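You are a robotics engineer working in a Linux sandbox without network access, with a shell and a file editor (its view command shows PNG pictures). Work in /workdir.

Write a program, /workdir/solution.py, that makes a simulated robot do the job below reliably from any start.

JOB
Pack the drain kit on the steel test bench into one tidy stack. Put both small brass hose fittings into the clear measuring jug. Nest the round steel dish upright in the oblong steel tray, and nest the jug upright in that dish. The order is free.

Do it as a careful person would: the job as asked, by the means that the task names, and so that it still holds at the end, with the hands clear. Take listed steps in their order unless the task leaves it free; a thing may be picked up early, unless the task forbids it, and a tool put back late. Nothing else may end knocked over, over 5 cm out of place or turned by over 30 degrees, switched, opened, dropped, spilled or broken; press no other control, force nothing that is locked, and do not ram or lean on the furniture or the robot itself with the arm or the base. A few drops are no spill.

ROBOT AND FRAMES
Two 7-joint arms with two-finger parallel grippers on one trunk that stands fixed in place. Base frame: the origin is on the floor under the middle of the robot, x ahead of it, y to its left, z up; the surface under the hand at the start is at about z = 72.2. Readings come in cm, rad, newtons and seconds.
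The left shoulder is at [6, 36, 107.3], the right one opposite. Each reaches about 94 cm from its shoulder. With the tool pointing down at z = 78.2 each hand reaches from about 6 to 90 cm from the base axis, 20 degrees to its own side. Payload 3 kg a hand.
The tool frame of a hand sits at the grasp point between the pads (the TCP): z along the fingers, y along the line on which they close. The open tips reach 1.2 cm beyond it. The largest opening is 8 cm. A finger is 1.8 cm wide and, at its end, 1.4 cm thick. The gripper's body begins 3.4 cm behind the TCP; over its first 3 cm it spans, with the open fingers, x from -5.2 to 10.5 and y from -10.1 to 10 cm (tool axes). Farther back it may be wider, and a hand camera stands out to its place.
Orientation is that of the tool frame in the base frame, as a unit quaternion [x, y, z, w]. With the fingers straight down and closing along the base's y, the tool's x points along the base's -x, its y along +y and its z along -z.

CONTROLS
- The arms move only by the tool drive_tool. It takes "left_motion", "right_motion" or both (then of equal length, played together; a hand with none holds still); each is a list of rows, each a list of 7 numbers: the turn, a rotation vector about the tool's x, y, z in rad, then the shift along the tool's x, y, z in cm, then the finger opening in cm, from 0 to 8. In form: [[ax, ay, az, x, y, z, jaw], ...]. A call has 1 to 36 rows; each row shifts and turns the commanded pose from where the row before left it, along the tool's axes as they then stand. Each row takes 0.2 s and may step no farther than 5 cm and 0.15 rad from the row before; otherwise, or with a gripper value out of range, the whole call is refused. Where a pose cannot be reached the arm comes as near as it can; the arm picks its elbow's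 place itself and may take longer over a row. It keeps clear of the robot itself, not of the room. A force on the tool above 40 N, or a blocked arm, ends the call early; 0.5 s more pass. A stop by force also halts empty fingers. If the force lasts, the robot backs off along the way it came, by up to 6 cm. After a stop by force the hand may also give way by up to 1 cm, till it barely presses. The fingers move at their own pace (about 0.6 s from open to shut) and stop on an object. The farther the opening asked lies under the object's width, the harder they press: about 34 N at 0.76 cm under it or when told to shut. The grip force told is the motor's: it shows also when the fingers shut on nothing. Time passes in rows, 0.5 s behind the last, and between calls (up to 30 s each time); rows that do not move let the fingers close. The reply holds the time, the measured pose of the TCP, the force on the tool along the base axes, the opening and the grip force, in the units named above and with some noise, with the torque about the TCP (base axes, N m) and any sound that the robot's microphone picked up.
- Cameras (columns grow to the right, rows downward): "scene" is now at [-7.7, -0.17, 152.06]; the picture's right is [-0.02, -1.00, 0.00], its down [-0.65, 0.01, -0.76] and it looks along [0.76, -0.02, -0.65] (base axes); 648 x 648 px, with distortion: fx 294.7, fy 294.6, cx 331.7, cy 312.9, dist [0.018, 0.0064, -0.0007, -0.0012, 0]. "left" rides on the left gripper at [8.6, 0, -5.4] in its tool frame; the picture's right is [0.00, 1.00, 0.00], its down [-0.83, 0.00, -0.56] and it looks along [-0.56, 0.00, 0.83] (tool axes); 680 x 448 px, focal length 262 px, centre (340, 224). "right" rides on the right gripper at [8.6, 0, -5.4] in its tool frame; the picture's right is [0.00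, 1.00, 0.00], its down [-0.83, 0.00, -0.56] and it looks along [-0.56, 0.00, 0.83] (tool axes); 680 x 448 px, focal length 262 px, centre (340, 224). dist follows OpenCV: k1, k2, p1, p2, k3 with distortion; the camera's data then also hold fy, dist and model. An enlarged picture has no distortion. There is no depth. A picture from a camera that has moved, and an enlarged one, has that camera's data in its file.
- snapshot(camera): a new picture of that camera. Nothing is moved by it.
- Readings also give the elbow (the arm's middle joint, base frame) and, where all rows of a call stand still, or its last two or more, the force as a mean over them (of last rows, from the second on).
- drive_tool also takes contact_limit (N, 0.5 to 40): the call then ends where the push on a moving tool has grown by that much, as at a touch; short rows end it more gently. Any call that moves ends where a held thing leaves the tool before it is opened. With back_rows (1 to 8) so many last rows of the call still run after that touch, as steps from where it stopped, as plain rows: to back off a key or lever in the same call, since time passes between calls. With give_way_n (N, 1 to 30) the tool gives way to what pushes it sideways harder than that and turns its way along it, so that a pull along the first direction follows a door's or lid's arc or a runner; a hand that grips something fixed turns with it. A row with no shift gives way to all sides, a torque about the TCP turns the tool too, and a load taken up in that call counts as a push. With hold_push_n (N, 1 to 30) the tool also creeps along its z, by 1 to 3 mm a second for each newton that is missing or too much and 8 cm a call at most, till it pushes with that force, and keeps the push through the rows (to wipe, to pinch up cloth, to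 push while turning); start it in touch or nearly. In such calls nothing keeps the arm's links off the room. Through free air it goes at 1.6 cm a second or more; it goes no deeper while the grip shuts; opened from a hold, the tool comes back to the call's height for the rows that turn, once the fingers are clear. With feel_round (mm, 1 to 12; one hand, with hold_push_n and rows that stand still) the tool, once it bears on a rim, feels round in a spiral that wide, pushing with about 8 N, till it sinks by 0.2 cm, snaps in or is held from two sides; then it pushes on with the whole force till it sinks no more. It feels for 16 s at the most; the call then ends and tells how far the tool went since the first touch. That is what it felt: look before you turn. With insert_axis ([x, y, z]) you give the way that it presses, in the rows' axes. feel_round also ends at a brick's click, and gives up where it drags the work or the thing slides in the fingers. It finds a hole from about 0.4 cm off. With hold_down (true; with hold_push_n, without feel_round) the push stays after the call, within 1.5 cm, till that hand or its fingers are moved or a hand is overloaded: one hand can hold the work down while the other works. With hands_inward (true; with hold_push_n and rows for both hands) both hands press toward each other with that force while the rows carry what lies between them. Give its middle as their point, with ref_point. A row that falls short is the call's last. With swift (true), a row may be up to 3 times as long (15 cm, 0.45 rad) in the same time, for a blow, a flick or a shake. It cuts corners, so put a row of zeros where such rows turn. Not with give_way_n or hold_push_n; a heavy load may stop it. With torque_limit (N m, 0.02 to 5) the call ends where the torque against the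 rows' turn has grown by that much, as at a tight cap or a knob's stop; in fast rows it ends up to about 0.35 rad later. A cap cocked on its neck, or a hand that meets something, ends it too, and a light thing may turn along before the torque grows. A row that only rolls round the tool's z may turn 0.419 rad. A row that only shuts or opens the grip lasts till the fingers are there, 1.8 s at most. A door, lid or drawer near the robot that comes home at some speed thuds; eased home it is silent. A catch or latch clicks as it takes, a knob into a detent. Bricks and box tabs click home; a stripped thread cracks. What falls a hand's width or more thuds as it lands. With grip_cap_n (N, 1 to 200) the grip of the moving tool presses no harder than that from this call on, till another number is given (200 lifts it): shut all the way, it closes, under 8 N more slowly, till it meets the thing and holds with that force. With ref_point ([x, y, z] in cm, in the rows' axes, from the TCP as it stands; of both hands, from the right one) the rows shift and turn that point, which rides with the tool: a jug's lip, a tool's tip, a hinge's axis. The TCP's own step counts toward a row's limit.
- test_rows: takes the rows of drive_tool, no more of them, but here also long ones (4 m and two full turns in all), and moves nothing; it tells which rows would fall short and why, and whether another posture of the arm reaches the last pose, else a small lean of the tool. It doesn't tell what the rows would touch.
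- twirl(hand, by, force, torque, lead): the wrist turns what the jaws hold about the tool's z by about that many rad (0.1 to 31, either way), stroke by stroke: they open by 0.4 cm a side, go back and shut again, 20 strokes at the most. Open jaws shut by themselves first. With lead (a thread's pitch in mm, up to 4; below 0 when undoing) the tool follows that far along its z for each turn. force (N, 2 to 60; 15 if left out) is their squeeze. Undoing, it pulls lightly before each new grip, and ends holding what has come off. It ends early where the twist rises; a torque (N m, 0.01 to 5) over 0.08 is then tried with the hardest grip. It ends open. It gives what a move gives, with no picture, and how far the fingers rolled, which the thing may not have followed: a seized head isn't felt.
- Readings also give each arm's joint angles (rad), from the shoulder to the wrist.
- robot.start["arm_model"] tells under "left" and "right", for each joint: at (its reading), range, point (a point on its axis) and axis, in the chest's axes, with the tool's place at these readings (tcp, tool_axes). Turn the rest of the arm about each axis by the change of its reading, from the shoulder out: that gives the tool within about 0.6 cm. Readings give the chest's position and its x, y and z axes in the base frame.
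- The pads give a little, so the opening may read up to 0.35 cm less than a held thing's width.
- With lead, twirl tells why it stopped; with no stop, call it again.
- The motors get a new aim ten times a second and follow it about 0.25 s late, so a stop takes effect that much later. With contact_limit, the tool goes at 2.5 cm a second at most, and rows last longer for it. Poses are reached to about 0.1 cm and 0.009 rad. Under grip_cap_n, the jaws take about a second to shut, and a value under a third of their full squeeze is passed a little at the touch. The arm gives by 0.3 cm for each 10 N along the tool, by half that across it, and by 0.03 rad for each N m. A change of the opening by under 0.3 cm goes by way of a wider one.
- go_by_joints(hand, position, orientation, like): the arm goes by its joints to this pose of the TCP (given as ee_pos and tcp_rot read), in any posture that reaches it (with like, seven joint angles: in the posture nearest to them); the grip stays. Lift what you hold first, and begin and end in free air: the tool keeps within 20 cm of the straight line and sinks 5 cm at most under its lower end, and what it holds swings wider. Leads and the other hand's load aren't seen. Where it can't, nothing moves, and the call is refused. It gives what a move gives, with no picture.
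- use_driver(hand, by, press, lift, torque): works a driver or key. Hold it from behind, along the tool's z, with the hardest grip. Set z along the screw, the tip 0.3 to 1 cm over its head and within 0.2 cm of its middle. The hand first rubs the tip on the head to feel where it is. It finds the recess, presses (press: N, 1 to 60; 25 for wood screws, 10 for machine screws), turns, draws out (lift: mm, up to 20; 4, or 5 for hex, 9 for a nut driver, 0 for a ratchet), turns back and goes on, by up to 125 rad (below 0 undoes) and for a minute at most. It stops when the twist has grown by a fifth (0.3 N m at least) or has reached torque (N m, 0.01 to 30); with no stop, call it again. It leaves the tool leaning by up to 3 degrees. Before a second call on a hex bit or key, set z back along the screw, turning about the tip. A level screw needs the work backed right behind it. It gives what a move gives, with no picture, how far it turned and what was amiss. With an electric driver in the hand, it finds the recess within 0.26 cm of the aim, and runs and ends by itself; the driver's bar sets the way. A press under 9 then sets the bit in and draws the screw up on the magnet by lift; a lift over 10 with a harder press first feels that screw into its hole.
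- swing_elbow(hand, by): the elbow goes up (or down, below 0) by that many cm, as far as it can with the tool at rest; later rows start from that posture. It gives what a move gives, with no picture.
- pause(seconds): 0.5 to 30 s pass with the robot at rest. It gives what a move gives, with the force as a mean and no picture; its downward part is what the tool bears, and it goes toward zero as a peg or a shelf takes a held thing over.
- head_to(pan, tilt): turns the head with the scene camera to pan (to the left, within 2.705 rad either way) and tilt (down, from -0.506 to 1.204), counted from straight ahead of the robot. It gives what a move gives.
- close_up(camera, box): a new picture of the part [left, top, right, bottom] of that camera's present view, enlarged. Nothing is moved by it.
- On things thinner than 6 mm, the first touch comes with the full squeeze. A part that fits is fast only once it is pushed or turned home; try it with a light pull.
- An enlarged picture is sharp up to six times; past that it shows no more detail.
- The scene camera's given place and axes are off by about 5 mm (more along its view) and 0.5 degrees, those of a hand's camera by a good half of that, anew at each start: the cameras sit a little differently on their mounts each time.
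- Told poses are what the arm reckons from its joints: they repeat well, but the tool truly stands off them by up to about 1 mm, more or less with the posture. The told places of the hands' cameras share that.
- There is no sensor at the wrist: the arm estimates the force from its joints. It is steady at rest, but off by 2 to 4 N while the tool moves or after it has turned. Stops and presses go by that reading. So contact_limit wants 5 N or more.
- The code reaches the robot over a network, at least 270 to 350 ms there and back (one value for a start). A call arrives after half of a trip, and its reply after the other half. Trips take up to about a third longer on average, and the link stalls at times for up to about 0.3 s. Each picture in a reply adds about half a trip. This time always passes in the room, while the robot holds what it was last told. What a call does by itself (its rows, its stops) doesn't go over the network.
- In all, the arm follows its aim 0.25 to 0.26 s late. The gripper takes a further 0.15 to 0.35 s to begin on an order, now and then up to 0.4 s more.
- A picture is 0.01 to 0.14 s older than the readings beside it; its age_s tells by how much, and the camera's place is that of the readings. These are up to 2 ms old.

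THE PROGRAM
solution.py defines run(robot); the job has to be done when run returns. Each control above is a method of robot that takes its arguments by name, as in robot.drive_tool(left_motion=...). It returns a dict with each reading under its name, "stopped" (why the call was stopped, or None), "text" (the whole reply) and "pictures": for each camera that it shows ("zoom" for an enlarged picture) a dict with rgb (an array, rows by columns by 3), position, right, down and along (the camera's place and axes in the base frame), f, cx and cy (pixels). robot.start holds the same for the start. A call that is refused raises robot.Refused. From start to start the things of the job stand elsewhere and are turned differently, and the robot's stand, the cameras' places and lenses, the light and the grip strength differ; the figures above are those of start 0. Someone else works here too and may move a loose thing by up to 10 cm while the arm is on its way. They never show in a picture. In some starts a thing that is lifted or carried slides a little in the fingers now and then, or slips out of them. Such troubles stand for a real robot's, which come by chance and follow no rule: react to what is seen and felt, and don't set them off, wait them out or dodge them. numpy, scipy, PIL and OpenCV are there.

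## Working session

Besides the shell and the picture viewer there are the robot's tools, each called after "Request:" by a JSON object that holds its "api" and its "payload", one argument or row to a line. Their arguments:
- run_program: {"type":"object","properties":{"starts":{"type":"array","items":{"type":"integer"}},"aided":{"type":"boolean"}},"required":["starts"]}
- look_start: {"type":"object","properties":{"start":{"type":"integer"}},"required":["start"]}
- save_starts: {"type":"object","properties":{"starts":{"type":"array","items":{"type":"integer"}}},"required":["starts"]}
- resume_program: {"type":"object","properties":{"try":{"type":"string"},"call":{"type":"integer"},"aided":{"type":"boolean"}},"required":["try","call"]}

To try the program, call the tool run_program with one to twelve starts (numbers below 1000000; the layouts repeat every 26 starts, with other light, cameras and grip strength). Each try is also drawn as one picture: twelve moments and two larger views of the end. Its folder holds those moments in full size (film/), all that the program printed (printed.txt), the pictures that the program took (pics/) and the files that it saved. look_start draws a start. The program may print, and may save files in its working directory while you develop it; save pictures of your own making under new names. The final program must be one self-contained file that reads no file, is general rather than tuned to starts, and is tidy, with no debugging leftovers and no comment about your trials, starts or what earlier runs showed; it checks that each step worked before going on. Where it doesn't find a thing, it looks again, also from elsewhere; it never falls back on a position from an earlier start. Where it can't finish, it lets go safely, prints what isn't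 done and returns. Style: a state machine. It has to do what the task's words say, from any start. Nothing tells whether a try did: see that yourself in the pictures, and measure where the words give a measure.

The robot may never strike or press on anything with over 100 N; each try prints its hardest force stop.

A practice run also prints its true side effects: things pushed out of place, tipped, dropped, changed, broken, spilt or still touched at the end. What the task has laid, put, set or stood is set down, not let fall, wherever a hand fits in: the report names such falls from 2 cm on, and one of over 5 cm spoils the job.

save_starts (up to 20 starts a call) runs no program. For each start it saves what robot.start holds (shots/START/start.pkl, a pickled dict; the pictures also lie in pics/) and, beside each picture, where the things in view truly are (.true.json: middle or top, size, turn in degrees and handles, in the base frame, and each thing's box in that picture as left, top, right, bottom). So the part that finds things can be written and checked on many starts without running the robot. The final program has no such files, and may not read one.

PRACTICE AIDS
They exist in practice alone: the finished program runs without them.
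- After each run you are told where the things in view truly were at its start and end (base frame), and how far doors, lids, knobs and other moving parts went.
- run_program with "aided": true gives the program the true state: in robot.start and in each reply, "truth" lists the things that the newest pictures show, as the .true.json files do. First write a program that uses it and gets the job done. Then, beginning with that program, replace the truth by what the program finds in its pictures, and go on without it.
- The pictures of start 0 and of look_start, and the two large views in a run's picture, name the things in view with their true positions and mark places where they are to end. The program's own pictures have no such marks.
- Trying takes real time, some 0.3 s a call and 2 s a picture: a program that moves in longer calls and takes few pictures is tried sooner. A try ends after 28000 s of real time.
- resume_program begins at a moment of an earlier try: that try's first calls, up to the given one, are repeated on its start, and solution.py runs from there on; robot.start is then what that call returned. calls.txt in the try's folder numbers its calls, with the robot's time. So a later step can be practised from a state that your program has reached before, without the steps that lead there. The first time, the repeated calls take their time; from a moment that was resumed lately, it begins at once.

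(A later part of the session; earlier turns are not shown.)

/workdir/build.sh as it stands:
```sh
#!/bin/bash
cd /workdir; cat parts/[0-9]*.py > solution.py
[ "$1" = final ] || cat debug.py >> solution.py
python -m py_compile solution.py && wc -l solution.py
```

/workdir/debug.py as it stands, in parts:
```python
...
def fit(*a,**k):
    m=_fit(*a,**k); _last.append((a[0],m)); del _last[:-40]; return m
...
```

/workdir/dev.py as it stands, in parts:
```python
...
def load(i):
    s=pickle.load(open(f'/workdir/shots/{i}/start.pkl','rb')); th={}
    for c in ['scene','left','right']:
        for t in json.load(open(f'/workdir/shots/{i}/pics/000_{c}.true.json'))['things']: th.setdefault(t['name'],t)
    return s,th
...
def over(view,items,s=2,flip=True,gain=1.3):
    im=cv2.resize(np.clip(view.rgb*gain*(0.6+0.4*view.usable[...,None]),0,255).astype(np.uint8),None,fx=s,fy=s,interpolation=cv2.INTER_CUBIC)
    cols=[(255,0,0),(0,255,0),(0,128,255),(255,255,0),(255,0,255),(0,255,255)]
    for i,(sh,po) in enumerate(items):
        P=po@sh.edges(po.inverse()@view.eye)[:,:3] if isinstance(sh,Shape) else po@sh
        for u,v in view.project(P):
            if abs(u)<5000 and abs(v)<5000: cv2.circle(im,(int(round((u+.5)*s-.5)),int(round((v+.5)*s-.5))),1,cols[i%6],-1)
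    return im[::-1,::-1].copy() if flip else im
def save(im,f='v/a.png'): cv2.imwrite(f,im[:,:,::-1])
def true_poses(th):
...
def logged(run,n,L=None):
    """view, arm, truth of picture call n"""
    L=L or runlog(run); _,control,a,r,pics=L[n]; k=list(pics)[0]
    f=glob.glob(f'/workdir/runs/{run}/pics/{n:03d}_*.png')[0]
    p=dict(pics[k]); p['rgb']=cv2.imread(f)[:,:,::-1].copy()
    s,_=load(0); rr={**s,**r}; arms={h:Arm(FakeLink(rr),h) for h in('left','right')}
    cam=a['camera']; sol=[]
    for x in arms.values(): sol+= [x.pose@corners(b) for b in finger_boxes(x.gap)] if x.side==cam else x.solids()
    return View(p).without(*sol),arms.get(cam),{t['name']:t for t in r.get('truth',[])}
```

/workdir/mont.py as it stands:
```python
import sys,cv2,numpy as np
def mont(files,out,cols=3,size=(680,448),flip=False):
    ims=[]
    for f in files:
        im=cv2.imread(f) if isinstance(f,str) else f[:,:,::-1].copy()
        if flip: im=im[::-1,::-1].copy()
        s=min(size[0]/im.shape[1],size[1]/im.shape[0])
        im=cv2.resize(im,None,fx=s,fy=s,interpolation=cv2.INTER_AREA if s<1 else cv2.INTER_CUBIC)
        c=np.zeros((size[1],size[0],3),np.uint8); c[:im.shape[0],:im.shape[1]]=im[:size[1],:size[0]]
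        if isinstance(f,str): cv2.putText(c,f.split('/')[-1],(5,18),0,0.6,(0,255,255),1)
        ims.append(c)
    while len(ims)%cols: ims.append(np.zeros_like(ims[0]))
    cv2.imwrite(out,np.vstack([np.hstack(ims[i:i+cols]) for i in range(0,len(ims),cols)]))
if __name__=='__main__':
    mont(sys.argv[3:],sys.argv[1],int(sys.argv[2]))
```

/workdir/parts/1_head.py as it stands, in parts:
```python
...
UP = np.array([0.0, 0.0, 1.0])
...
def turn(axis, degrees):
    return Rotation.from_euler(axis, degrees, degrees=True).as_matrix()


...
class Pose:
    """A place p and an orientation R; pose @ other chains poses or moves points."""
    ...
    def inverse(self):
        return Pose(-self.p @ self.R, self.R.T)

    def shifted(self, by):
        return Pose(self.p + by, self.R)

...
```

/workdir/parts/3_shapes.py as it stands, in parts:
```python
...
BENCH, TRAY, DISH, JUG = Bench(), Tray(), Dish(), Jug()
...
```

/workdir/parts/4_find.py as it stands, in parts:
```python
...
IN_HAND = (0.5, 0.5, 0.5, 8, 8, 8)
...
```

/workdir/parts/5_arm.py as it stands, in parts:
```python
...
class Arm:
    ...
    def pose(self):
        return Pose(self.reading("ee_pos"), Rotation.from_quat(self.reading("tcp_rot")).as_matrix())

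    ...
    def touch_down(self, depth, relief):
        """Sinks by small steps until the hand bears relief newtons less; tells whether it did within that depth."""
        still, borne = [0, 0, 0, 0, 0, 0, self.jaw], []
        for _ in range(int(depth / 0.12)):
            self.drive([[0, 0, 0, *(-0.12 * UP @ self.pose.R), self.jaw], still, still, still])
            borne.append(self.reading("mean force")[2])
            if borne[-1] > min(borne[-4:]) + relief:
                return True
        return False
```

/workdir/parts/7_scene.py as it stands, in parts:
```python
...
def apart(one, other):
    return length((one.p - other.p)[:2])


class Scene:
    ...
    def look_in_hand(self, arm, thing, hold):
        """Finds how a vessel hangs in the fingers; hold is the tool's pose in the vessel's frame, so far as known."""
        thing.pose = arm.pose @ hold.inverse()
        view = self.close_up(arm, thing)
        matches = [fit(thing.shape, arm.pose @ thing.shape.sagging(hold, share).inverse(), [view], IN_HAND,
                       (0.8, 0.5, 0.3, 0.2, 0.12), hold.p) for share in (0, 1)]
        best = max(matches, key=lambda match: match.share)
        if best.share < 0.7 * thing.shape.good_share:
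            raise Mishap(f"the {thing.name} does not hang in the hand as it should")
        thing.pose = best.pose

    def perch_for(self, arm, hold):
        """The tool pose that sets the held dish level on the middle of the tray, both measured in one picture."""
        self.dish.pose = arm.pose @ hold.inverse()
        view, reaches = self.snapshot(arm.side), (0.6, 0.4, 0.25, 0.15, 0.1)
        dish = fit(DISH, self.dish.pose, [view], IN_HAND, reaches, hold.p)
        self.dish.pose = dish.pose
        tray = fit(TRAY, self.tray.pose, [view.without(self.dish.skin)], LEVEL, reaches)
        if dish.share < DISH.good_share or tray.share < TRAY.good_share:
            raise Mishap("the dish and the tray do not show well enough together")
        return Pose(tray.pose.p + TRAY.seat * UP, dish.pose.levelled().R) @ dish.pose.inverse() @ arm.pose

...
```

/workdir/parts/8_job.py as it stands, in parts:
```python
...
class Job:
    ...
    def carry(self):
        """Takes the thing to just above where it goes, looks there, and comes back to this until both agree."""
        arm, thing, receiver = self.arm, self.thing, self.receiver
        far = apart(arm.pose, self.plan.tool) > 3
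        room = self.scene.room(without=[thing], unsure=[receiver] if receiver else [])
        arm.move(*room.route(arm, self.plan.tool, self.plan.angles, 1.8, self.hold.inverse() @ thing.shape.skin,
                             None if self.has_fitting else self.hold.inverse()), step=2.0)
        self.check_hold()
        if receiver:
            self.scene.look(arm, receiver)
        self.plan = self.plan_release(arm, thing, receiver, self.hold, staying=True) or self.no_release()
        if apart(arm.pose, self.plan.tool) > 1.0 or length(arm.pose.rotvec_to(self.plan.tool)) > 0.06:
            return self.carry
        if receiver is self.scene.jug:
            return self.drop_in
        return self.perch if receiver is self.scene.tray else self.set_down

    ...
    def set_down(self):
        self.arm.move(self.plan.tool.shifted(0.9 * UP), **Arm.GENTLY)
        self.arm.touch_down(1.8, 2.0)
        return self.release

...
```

```bash
cd /workdir && ls runs | tail -5; ls runs/024_start7/pics | head -60; cat t13.py; python3 -c "
import pickle
L=pickle.load(open('runs/024_start7/log.pkl','rb'))
print([(e[0],e[1],list(e[4])) for e in L])"; sed 's/ j \[.*//' runs/024_start7/printed.txt
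```

```text
021_start25
022_start0
023_start0
024_start0
024_start7
000_left.json
000_left.png
000_right.json
000_right.png
000_scene.json
000_scene.png
007_left.json
007_left.png
008_right.json
008_right.png
009_zoom.json
009_zoom.png
010_zoom.json
010_zoom.png
011_zoom.json
011_zoom.png
017_left.json
017_left.png
018_zoom.json
018_zoom.png
026_zoom.json
026_zoom.png
031_left.json
031_left.png
037_right.json
037_right.png
038_zoom.json
038_zoom.png
046_zoom.json
046_zoom.png
051_right.json
051_right.png
057_zoom.json
057_zoom.png
063_zoom.json
063_zoom.png
066_zoom.json
066_zoom.png
067_zoom.json
067_zoom.png
069_zoom.json
069_zoom.png
070_zoom.json
070_zoom.png
072_left.json
072_left.png
075_zoom.json
075_zoom.png
091_zoom.json
091_zoom.png
094_zoom.json
094_zoom.png
100_zoom.json
100_zoom.png
104_zoom.json
104_zoom.png
105_zoom.json
105_zoom.png
107_left.json
107_left.png
from dev import *
v,arm,th=logged('024_start7',56); T=true_poses(th); print(th['steel parts dish'],arm.pose.p)
R=(0.6,0.4,0.25,0.15,0.1)
d=fit(DISH,T['dish'].shifted([.3,.3,0]),[v],LOOSE,R); t=fit(TRAY,T['tray'].shifted([.3,.3,0]),[v.without(d.pose@DISH.skin)],LEVEL,R)
print(d.share,d.pose.p-T['dish'].p,d.pose.tilt,t.share,t.pose.p-T['tray'].p)
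save(over(v,[(DISH,d.pose),(TRAY,t.pose)],2.4))
[(5, 'snapshot', ['left']), (6, 'snapshot', ['right']), (7, 'close_up', ['zoom']), (8, 'close_up', ['zoom']), (9, 'close_up', ['zoom']), (13, 'snapshot', ['left']), (14, 'close_up', ['zoom']), (20, 'close_up', ['zoom']), (24, 'snapshot', ['left']), (28, 'snapshot', ['right']), (29, 'close_up', ['zoom']), (35, 'close_up', ['zoom']), (39, 'snapshot', ['right']), (43, 'close_up', ['zoom']), (48, 'close_up', ['zoom']), (50, 'close_up', ['zoom']), (51, 'close_up', ['zoom']), (53, 'close_up', ['zoom']), (54, 'close_up', ['zoom']), (56, 'snapshot', ['left']), (58, 'close_up', ['zoom']), (72, 'close_up', ['zoom']), (74, 'close_up', ['zoom']), (79, 'close_up', ['zoom']), (82, 'close_up', ['zoom']), (83, 'close_up', ['zoom']), (85, 'snapshot', ['left']), (87, 'close_up', ['zoom']), (100, 'close_up', ['zoom']), (102, 'close_up', ['zoom']), (107, 'close_up', ['zoom']), (110, 'close_up', ['zoom']), (111, 'close_up', ['zoom']), (113, 'close_up', ['zoom']), (114, 'close_up', ['zoom']), (116, 'snapshot', ['left']), (119, 'close_up', ['zoom']), (134, 'close_up', ['zoom']), (136, 'close_up', ['zoom']), (141, 'close_up', ['zoom']), (144, 'close_up', ['zoom']), (145, 'close_up', ['zoom']), (147, 'snapshot', ['left']), (152, 'close_up', ['zoom']), (154, 'close_up', ['zoom']), (159, 'close_up', ['zoom']), (161, 'close_up', ['zoom']), (162, 'close_up', ['zoom']), (175, 'close_up', ['zoom'])]
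#0 t0 first_look 
   #0 bench sh 0.36 seen 1.89 [ 50.91 -29.64  72.2 ] y0 t0.0
#0 t0 survey 
   #6 bench sh 0.38 seen 1.48 [ 50.97 -29.32  72.2 ] y0 t0.0
   #7 confirm jug True sh 0.52 seen 1.00 [ 58.65 -13.32  72.2 ] y85 t0.0 err [ 0.15 -0.62  0.  ] truetilt 0 dyaw -3.0
   #8 confirm dish True sh 0.81 seen 1.00 [74.85 33.38 72.2 ] y0 t0.0 err [-0.35  0.18  0.  ] truetilt 0
   #9 confirm tray True sh 0.80 seen 0.98 [78.74  4.53 72.2 ] y102 t0.0 err [ 0.34 -0.47  0.  ] truetilt 0 dyaw -0.7
   fittings [(array([59.23,  5.35]), 'union err [-0.37  0.35] dyaw 1 tilt 0'), (array([ 56.52, -25.03]), 'nipple err [ 0.22 -0.43] dyaw 1 tilt 0')] clutter 766
#9 t12 choose 
the left hand takes the fitting to the jug
#9 t12 approach left cost 0.6 [59.23  5.35 74.09] lean 10 yaw -30 jaw 5.2
   #14 fitting U sh 0.60 seen 1.00 [59.37  5.37] union err [-0.23  0.37] dyaw -0 tilt 0
#14 t29 grasp left cost 0.5 [59.37  5.37 74.09] lean 10 yaw -31 jaw 5.2
#17 t40 lift gap 3.35 F [-0.2  0.6  1.2] at [59.4   5.3  74.09]
#18 t42 carry left cost 0.0 [ 58.65 -13.32  84.3 ] lean 0 yaw -76 jaw 4.6
   #20 confirm jug True sh 0.57 seen 0.92 [ 58.75 -12.49  72.2 ] y86 t0.0 err [0.25 0.21 0.  ] truetilt 0 dyaw -1.7
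#20 t47 drop_in left cost 0.0 [ 58.75 -12.49  84.3 ] lean 0 yaw -76 jaw 4.6
   #24 brass area 8.1
#24 t56 choose gap 4.55 F [-1.3 -0.9 -1.4] at [ 58.78 -12.44  98.35]
the right hand takes the fitting to the jug
#24 t56 approach right cost 0.4 [ 56.52 -25.03  74.09] lean 10 yaw 90 jaw 5.2
   #29 fitting N sh 0.49 seen 1.00 [ 56.7  -24.24] nipple err [0.4  0.36] dyaw 0 tilt 0
#29 t70 grasp right cost 0.9 [ 56.7  -24.24  74.19] lean 20 yaw 89 jaw 5.2
#32 t82 lift gap 2.98 F [ 0.9 -1.5  1. ] at [ 56.65 -24.19  74.23]
#33 t84 carry right cost 0.0 [ 58.75 -12.49  84.3 ] lean 0 yaw 74 jaw 4.6
   #35 confirm jug True sh 0.42 seen 0.89 [ 58.93 -12.57  72.2 ] y88 t0.0 err [0.43 0.13 0.  ] truetilt 0 dyaw 0.0
#35 t90 drop_in right cost 0.0 [ 58.93 -12.57  84.3 ] lean 0 yaw 74 jaw 4.6
   #39 brass area 8.7
#39 t98 choose gap 4.58 F [-2.8 -0.1  0.7] at [ 58.91 -12.5   98.31]
the left hand takes the dish to the tray
#39 t98 approach left cost 0.1 [67.95 33.36 75.3 ] lean 13 yaw -90 jaw 3.0
   #43 confirm dish True sh 0.77 seen 1.00 [75.51 33.48 72.2 ] y-0 t0.0 err [0.31 0.28 0.  ] truetilt 0
#43 t115 grasp left cost 0.1 [68.61 33.52 75.3 ] lean 13 yaw -90 jaw 3.0
#46 t128 lift gap 0.55 F [-0.1 -0.8  3.3] at [68.82 33.46 75.62]
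   #48 in hand dish sh 0.41 seen 0.67 [74.94 33.79 75.59] y1 t6.8 err [-0.31  0.38  0.08] truetilt 7 gap 0.45
#48 t129 carry left cost 0.1 [72.18  4.29 77.6 ] lean 20 yaw -90 jaw 1.6
   #50 in hand dish sh 0.48 seen 0.70 [79.03  4.36 77.43] y-1 t1.4 err [ 0.    0.21 -0.07] truetilt 1 gap 0.42
   #51 confirm tray True sh 0.67 seen 0.50 [78.78  5.24 72.2 ] y102 t0.0 err [0.38 0.24 0.  ] truetilt 0 dyaw -1.1
#51 t135 carry left cost 0.2 [71.86  5.33 77.98] lean 19 yaw -91 jaw 1.6
   #53 in hand dish sh 0.46 seen 0.72 [78.98  5.26 77.71] y-1 t0.4 err [ 0.18  0.27 -0.09] truetilt 1 gap 0.42
   #54 confirm tray True sh 0.63 seen 0.48 [78.82  5.29 72.2 ] y102 t0.0 err [0.42 0.29 0.  ] truetilt 0 dyaw -1.2
#54 t139 perch left cost 0.1 [71.79  5.33 78.06] lean 19 yaw -91 jaw 1.6
perch: the dish and the tray do not show well enough together
#56 t142 recover gap 0.42 F [ 2.   0.8 -3. ] at [71.66  5.34 79.98]
#56 t142 carry left cost 5.5 [58.25 18.67 75.76] lean 19 yaw -1 jaw 1.6
   #58 in hand dish sh 0.29 seen 0.72 [58.31 25.67 75.11] y89 t0.6 err [-0.27  0.17 -0.29] truetilt 1 gap 0.42
#58 t149 set_down left cost 4.1 [58.29 18.66 75.85] lean 19 yaw -1 jaw 1.6
   touch True [-1.5, -2.1, -1.2, -1.4, -2.6, -1.9, -2.8, -2.1, -1.2, -0.4]
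#69 t167 release gap 0.42 F [-2.  -0.1 -0.1] at [58.28 18.65 75.58]
   #72 confirm dish True sh 0.76 seen 1.00 [58.31 25.77 72.2 ] y90 t0.0 err [-0.29  0.27  0.  ] truetilt 0
#72 t172 choose gap 1.62 F [-1.8  1.4 -0.8] at [57.75 14.08 88.79]
the left hand takes the dish to the tray
#72 t172 approach left cost 0.1 [64.26 22.27 75.3 ] lean 13 yaw 60 jaw 3.0
   #74 confirm dish True sh 0.81 seen 1.00 [58.25 25.34 72.2 ] y90 t0.0 err [-0.35 -0.16  0.  ] truetilt 0
#74 t178 grasp left cost 0.1 [64.21 21.86 75.3 ] lean 13 yaw 60 jaw 3.0
#77 t189 lift gap 0.38 F [1.9 0.  4.4] at [64.17 21.9  75.35]
   #79 in hand dish sh 0.34 seen 0.68 [58.41 25.17 75.21] y90 t5.2 err [-0.24 -0.21 -0.3 ] truetilt 6 gap 0.28
#79 t191 carry left cost 0.1 [71.97  5.35 77.91] lean 18 yaw -90 jaw 1.6
   #82 in hand dish sh 0.44 seen 0.67 [78.85  5.12 77.84] y-61 t1.1 err [ 0.16  0.26 -0.16] truetilt 1 gap 0.28
   #83 confirm tray True sh 0.65 seen 0.48 [78.79  5.28 72.2 ] y102 t0.0 err [0.39 0.28 0.  ] truetilt 0 dyaw -1.0
#83 t202 perch left cost 0.2 [71.93  5.43 77.69] lean 18 yaw -90 jaw 1.6
perch: the dish and the tray do not show well enough together
#85 t204 recover gap 0.28 F [ 0.9  0.7 -3.3] at [71.84  5.36 79.7 ]
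#85 t204 carry left cost 5.4 [58.2  18.84 75.39] lean 18 yaw -0 jaw 1.6
   #87 in hand dish sh 0.44 seen 0.66 [58.32 25.48 75.1 ] y30 t1.3 err [-0.34 -0.1  -0.2 ] truetilt 1 gap 0.28
#87 t211 set_down left cost 4.1 [58.23 19.05 75.39] lean 19 yaw -1 jaw 1.6
   touch True [-1.7, -2.0, -0.9, -1.7, -1.5, -1.4, -1.0, -1.7, 1.2]
#97 t228 release gap 0.28 F [-1.   0.6  1.7] at [58.25 19.06 75.29]
   #100 confirm dish True sh 0.83 seen 1.00 [58.39 25.99 72.2 ] y30 t0.0 err [-0.31  0.19  0.  ] truetilt 0
#100 t233 choose gap 1.57 F [-1.1  0.9  0.6] at [57.95 14.54 88.5 ]
the left hand takes the dish to the tray
#100 t233 approach left cost 0.1 [64.35 22.51 75.3 ] lean 13 yaw 60 jaw 3.0
   #102 confirm dish True sh 0.77 seen 1.00 [58.35 25.56 72.2 ] y30 t0.0 err [-0.35 -0.24  0.  ] truetilt 0
#102 t238 grasp left cost 0.1 [64.33 22.11 75.3 ] lean 13 yaw 60 jaw 3.0
#105 t249 lift gap 0.35 F [0.9 2.5 2.8] at [64.24 22.21 75.45]
   #107 in hand dish sh 0.38 seen 0.67 [58.06 24.85 75.17] y35 t5.8 err [-0.35 -0.12 -0.25] truetilt 6 gap 0.28
#107 t251 carry left cost 0.0 [71.76  4.37 77.9 ] lean 19 yaw -89 jaw 1.6
   #110 in hand dish sh 0.35 seen 0.69 [78.76  5.11 80.2 ] y-115 t1.1 err [ 0.37  0.25 -0.2 ] truetilt 1 gap 0.28
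   #111 confirm tray True sh 0.89 seen 0.53 [78.8   5.31 72.2 ] y102 t0.0 err [0.4  0.31 0.  ] truetilt 0 dyaw -0.6
#111 t262 carry left cost 1.0 [71.69  6.32 77.81] lean 19 yaw -104 jaw 1.6
   #113 in hand dish sh 0.46 seen 0.68 [78.65  5.45 77.81] y-129 t0.9 err [ 0.25  0.22 -0.09] truetilt 1 gap 0.28
   #114 confirm tray True sh 0.83 seen 0.44 [78.85  5.22 72.2 ] y102 t0.0 err [0.45 0.22 0.  ] truetilt 0 dyaw -0.8
#114 t266 perch left cost 0.3 [71.97  6.15 77.72] lean 19 yaw -104 jaw 1.6
perch: the dish and the tray do not show well enough together
#116 t269 recover gap 0.28 F [-1.1  0.1 -1.3] at [71.92  6.17 79.71]
#116 t269 carry left cost 5.4 [65.2  24.72 75.42] lean 19 yaw 75 jaw 1.6
   #119 in hand dish sh 0.39 seen 0.67 [58.17 25.68 75.11] y50 t0.3 err [-0.32 -0.23 -0.19] truetilt 1 gap 0.28
#119 t279 set_down left cost 3.9 [65.31 24.72 75.57] lean 19 yaw 75 jaw 1.6
   touch True [-2.2, -1.6, -2.4, -2.2, -0.7, -2.9, -2.6, -2.6, -3.2, -1.8, 1.1]
#131 t300 release gap 0.28 F [ 0.  -0.1  1.7] at [65.37 24.69 75.22]
   #134 confirm dish True sh 0.70 seen 1.00 [58.38 25.57 72.2 ] y51 t0.0 err [-0.32 -0.33  0.  ] truetilt 0
#134 t304 choose gap 1.68 F [ 1.  -0.3  0.1] at [69.79 24.06 88.35]
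the left hand takes the dish to the tray
#134 t304 approach left cost 0.1 [64.66 22.71 75.3 ] lean 13 yaw 66 jaw 3.0
   #136 confirm dish True sh 0.79 seen 1.00 [58.31 25.62 72.2 ] y51 t0.0 err [-0.39 -0.28  0.  ] truetilt 0
#136 t310 grasp left cost 0.2 [64.6 22.8 75.3] lean 13 yaw 66 jaw 3.0
#139 t320 lift gap 0.62 F [-0.1  0.9  4.2] at [64.48 22.88 75.56]
   #141 in hand dish sh 0.56 seen 0.78 [58.19 25.25 73.91] y54 t8.3 err [-0.31 -0.29 -0.22] truetilt 9 gap 0.45
#141 t322 carry left cost 0.2 [71.43  5.81 79.05] lean 21 yaw -98 jaw 1.6
   #144 in hand dish sh 0.52 seen 0.82 [79.02  4.89 77.26] y-111 t1.6 err [ 0.34  0.24 -0.14] truetilt 2 gap 0.45
   #145 confirm tray True sh 0.90 seen 0.47 [78.85  5.26 72.2 ] y102 t0.0 err [0.45 0.26 0.  ] truetilt 0 dyaw -0.6
#145 t334 perch left cost 0.3 [71.21  5.85 79.27] lean 21 yaw -98 jaw 1.6
   #147 perch sh 0.54/0.72 seen 0.43 rel [ 0.1  -0.01  6.76] tilt 0.1 true [-0.02 -0.1   6.5 ] tilt 1 cam [10.7   6.3  15.02] trayh -0.36
#149 t340 release gap 0.35 F [-1.6 -0.2  1.8] at [71.23  5.7  79.08]
   #152 confirm dish True sh 0.72 seen 1.00 [79.12  5.22 74.52] y102 t2.1 err [0.35 0.24 0.02] truetilt 2
#152 t344 choose gap 1.55 F [-1.1  0.8 -1. ] at [66.22  5.55 91.92]
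the left hand takes the jug to the dish
#152 t344 approach left cost 0.0 [ 53.23 -12.38  84.8 ] lean 4 yaw -92 jaw 3.0
   #154 confirm jug True sh 0.55 seen 1.00 [ 58.85 -12.42  72.2 ] y86 t0.0 err [0.35 0.28 0.  ] truetilt 0 dyaw -1.6
#154 t351 grasp left cost 0.0 [ 53.16 -12.06  84.8 ] lean 4 yaw -94 jaw 3.0
#157 t364 lift gap 0.35 F [-0.3  2.4  0.1] at [ 53.13 -11.88  84.79]
   #159 in hand jug sh 0.47 seen 0.68 [ 58.96 -11.71  76.19] y94 t0.3 err [0.26 0.49 0.09] truetilt 0 dyaw -0.3 gap 0.35
#159 t365 carry left cost 0.0 [73.41  6.59 88.5 ] lean 4 yaw -109 jaw 2.2
   #161 in hand jug sh 0.47 seen 0.71 [79.04  5.32 80.86] y80 t0.4 err [ 0.34  0.42 -0.04] truetilt 0 dyaw 1.4 gap 0.35
   #162 confirm dish True sh 0.75 seen 0.33 [79.21  5.25 74.58] y102 t2.0 err [0.44 0.26 0.07] truetilt 2
#162 t371 set_down left cost 0.0 [73.5   6.66 88.64] lean 5 yaw -109 jaw 2.2
   touch True [-2.5, -2.6, -1.9, -2.0, -3.0, -1.4, -2.5, -3.2, -0.6]
#172 t390 release gap 0.28 F [ 0.5  0.5 -0.5] at [73.46  6.6  88.53]
   #175 confirm jug True sh 0.59 seen 1.00 [79.36  4.89 75.63] y84 t1.0 err [ 0.46  0.09 -0.27] truetilt 1 dyaw 0.6
#175 t394 choose gap 2.17 F [ 0.2 -1.7 -0.3] at [ 72.43   7.07 102.44]
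#175 t394 wind_up gap 2.17 F [ 0.2 -1.7 -0.3] at [ 72.43   7.07 102.44]
The drain kit is packed.
```

```bash
cd /workdir && python3 - <<'E'
s=open('dev.py').read()
s=s.replace("""    f=glob.glob(f'/workdir/runs/{run}/pics/{n:03d}_*.png')[0]
""","""    F=sorted([f for f in glob.glob(f'/workdir/runs/{run}/pics/*.png') if not f.split('/')[-1].startswith('000')],key=lambda f:int(f.split('/')[-1].split('_')[0]))
    f=F[sorted(L).index(n)]
""")
open('dev.py','w').write(s)
E
python3 t13.py
```

```text
{'name': 'steel parts dish', 'centre': [78.6, 5.0, 78.7], 'size': [15.0, 14.6, 4.2], 'yaw': -31.0, 'tilt': 1, 'foot_top_z': [76.5, 80.9]} [71.66  5.34 79.98]
0.4595596689906981 [ 0.18  0.27 -0.17] 0.18193988624523297 0.4403833124585854 [ 0.39  0.2  -0.33]
```

View /workdir/v/a.png

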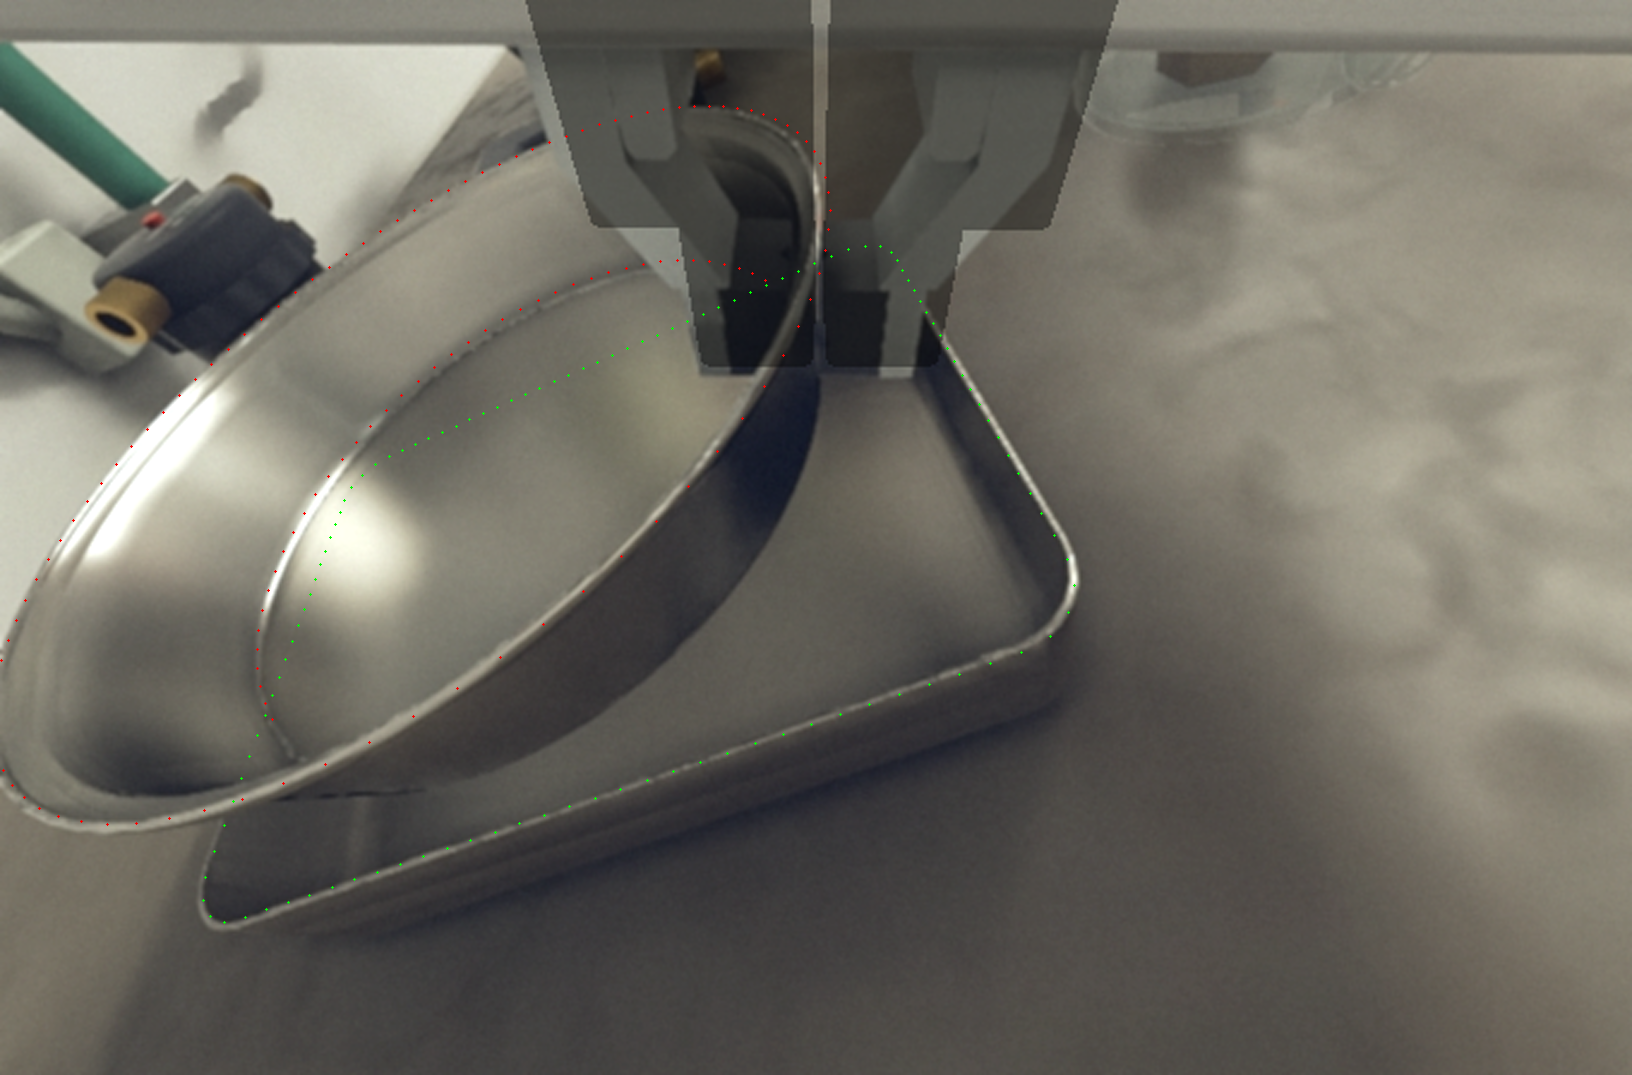

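```bash
cd /workdir && sed 's/ j \[.*//' runs/024_start0/printed.txt | tail -22
```

```text
#89 t263 perch left cost 0.1 [77.11 18.45 77.75] lean 20 yaw -104 jaw 1.6
   #91 perch sh 0.46/0.65 seen 0.44 rel [0.08 0.08 6.64] tilt 1.2 true [0.  0.  6.5] tilt 1 cam [ 9.7   6.44 13.31] trayh -0.28
#93 t269 release gap 0.31 F [-0.4  0.8 -1.8] at [77.21 18.35 77.55]
   #96 confirm dish True sh 0.75 seen 1.00 [83.99 17.3  74.51] y-12 t0.7 err [-0.13  0.12  0.01] truetilt 1
#96 t274 choose gap 1.61 F [-0.2  0.1  0.4] at [72.38 19.22 90.55]
the left hand takes the jug to the dish
#96 t274 approach left cost 0.0 [62.46 -8.16 84.8 ] lean 4 yaw -84 jaw 3.0
   #98 confirm jug True sh 0.38 seen 1.00 [57.02 -8.74 72.2 ] y-85 t0.0 err [0.02 0.06 0.  ] truetilt 0 dyaw 0.7
#98 t280 grasp left cost 0.0 [62.7  -8.27 84.8 ] lean 4 yaw -85 jaw 3.0
#101 t291 lift gap 0.44 F [ 0.2 -0.9  0.2] at [62.68 -8.35 84.94]
   #103 in hand jug sh 0.46 seen 0.64 [57.33 -8.52 76.21] y-81 t1.2 err [0.13 0.28 0.11] truetilt 1 dyaw 4.0 gap 0.44
#103 t293 carry left cost 0.0 [78.92 19.8  88.53] lean 5 yaw 65 jaw 2.2
   #106 in hand jug sh 0.33 seen 0.60 [83.87 16.93 81.29] y68 t1.8 err [-0.13 -0.07  0.89] truetilt 1 dyaw 3.9 gap 0.44
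   #107 confirm dish True sh 0.89 seen 0.52 [84.15 17.19 74.52] y-12 t1.4 err [0.07 0.04 0.02] truetilt 1
#107 t306 set_down left cost 0.1 [79.08 19.68 88.01] lean 5 yaw 65 jaw 2.2
   touch True [-0.9, 1.7]
#110 t313 release gap 0.44 F [-0.6  1.8  1.8] at [79.11 19.74 88.88]
   #113 confirm jug False sh 0.25 seen 1.00 [84.25 17.24 76.82] y68 t0.4 err [-0.15  0.04  0.92] truetilt 1 dyaw 3.4
   #115 confirm jug True sh 0.49 seen 1.00 [84.38 17.21 75.79] y62 t1.4 err [-0.02  0.01 -0.11] truetilt 1 dyaw -2.6
#115 t318 choose gap 2.16 F [-0.2 -0.1 -3. ] at [ 77.86  19.55 102.61]
#115 t318 wind_up gap 2.16 F [-0.2 -0.1 -3. ] at [ 77.86  19.55 102.61]
The drain kit is packed.
```

```bash
cd /workdir && cat > t14.py <<'E'
from dev import *
v,arm,th=logged('024_start0',106); T=true_poses(th); print(th['jug'],th['measuring jug'],arm.pose.p)
bad=Pose([83.87,16.93,81.29],turn('z',68))
hold=T['jug'].inverse()@arm.pose
d=fit(JUG,T['jug'],[v],IN_HAND,(0.8,0.5,0.3,0.2,0.12),hold.p)
print(d.share,d.pose.p-T['jug'].p,d.pose.tilt)
save(over(v,[(JUG,d.pose),(JUG,bad)],2))
E
python3 t14.py
```

```text
{'name': 'jug', 'top': [84.0, 17.0, 80.8], 'size': [7.2, 7.2], 'yaw': 64.0} {'name': 'measuring jug', 'centre': [84.6, 18.5, 87.6], 'size': [17.3, 12.0, 14.5], 'yaw': 64.0, 'tilt': 1, 'foot_top_z': [80.1, 95.1], 'handles': [[88.1, 25.7, 88.1]]} [78.91 19.77 93.35]
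0.2700785329086597 [ 0.1  -0.08  0.71] 2.6163559865637813
```

View /workdir/v/a.png

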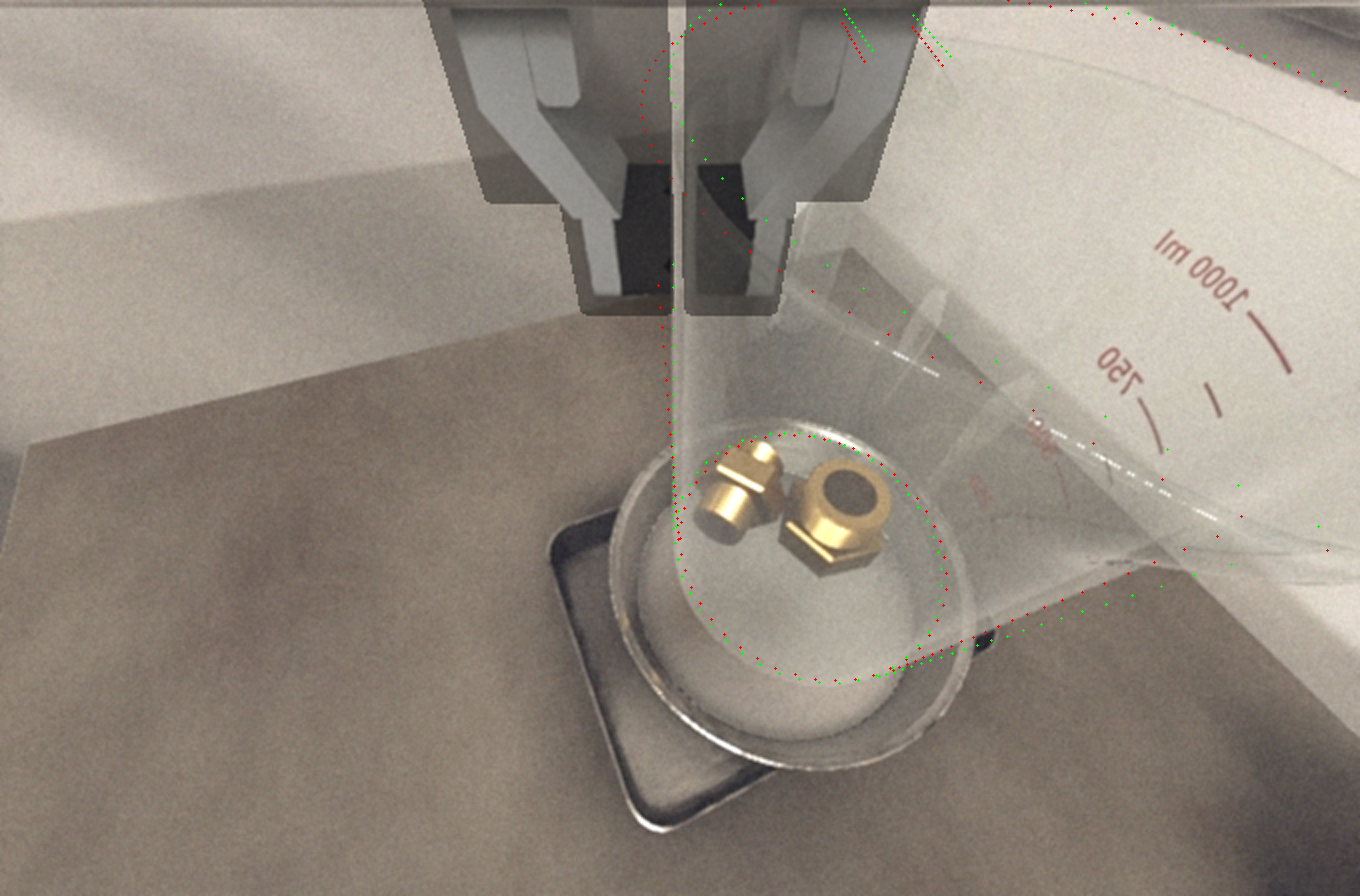

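```bash
cd /workdir && python3 - <<'E'
import re
def sub(f,a,b):
    s=open(f).read(); assert s.count(a)==1,(f,a,s.count(a)); open(f,'w').write(s.replace(a,b))
sub('parts/7_scene.py',"(0.6, 0.4, 0.25, 0.15, 0.1)","(0.6, 0.4, 0.3, 0.2)")
sub('parts/7_scene.py',"if dish.share < DISH.good_share or tray.share < TRAY.good_share:","if min(dish.share, tray.share) < 0.25:")
sub('parts/7_scene.py',"(0.8, 0.5, 0.3, 0.2, 0.12), hold.p)","(0.5, 0.3, 0.2), hold.p)")
sub('parts/5_arm.py',"if borne[-1] > min(borne[-4:]) + relief:","if borne[-1] > np.median(borne[-6:]) + relief:")
sub('parts/8_job.py',"        far = apart(arm.pose, self.plan.tool) > 3\n","")
sub('parts/8_job.py',"""self.plan.tool.shifted(0.9 * UP), **Arm.GENTLY)
        self.arm.touch_down(1.8, 2.0)""","""self.plan.tool.shifted(1.1 * UP), **Arm.GENTLY)
        self.arm.touch_down(2.2, 1.8)""")
E
./build.sh
```

```text
1492 solution.py
```

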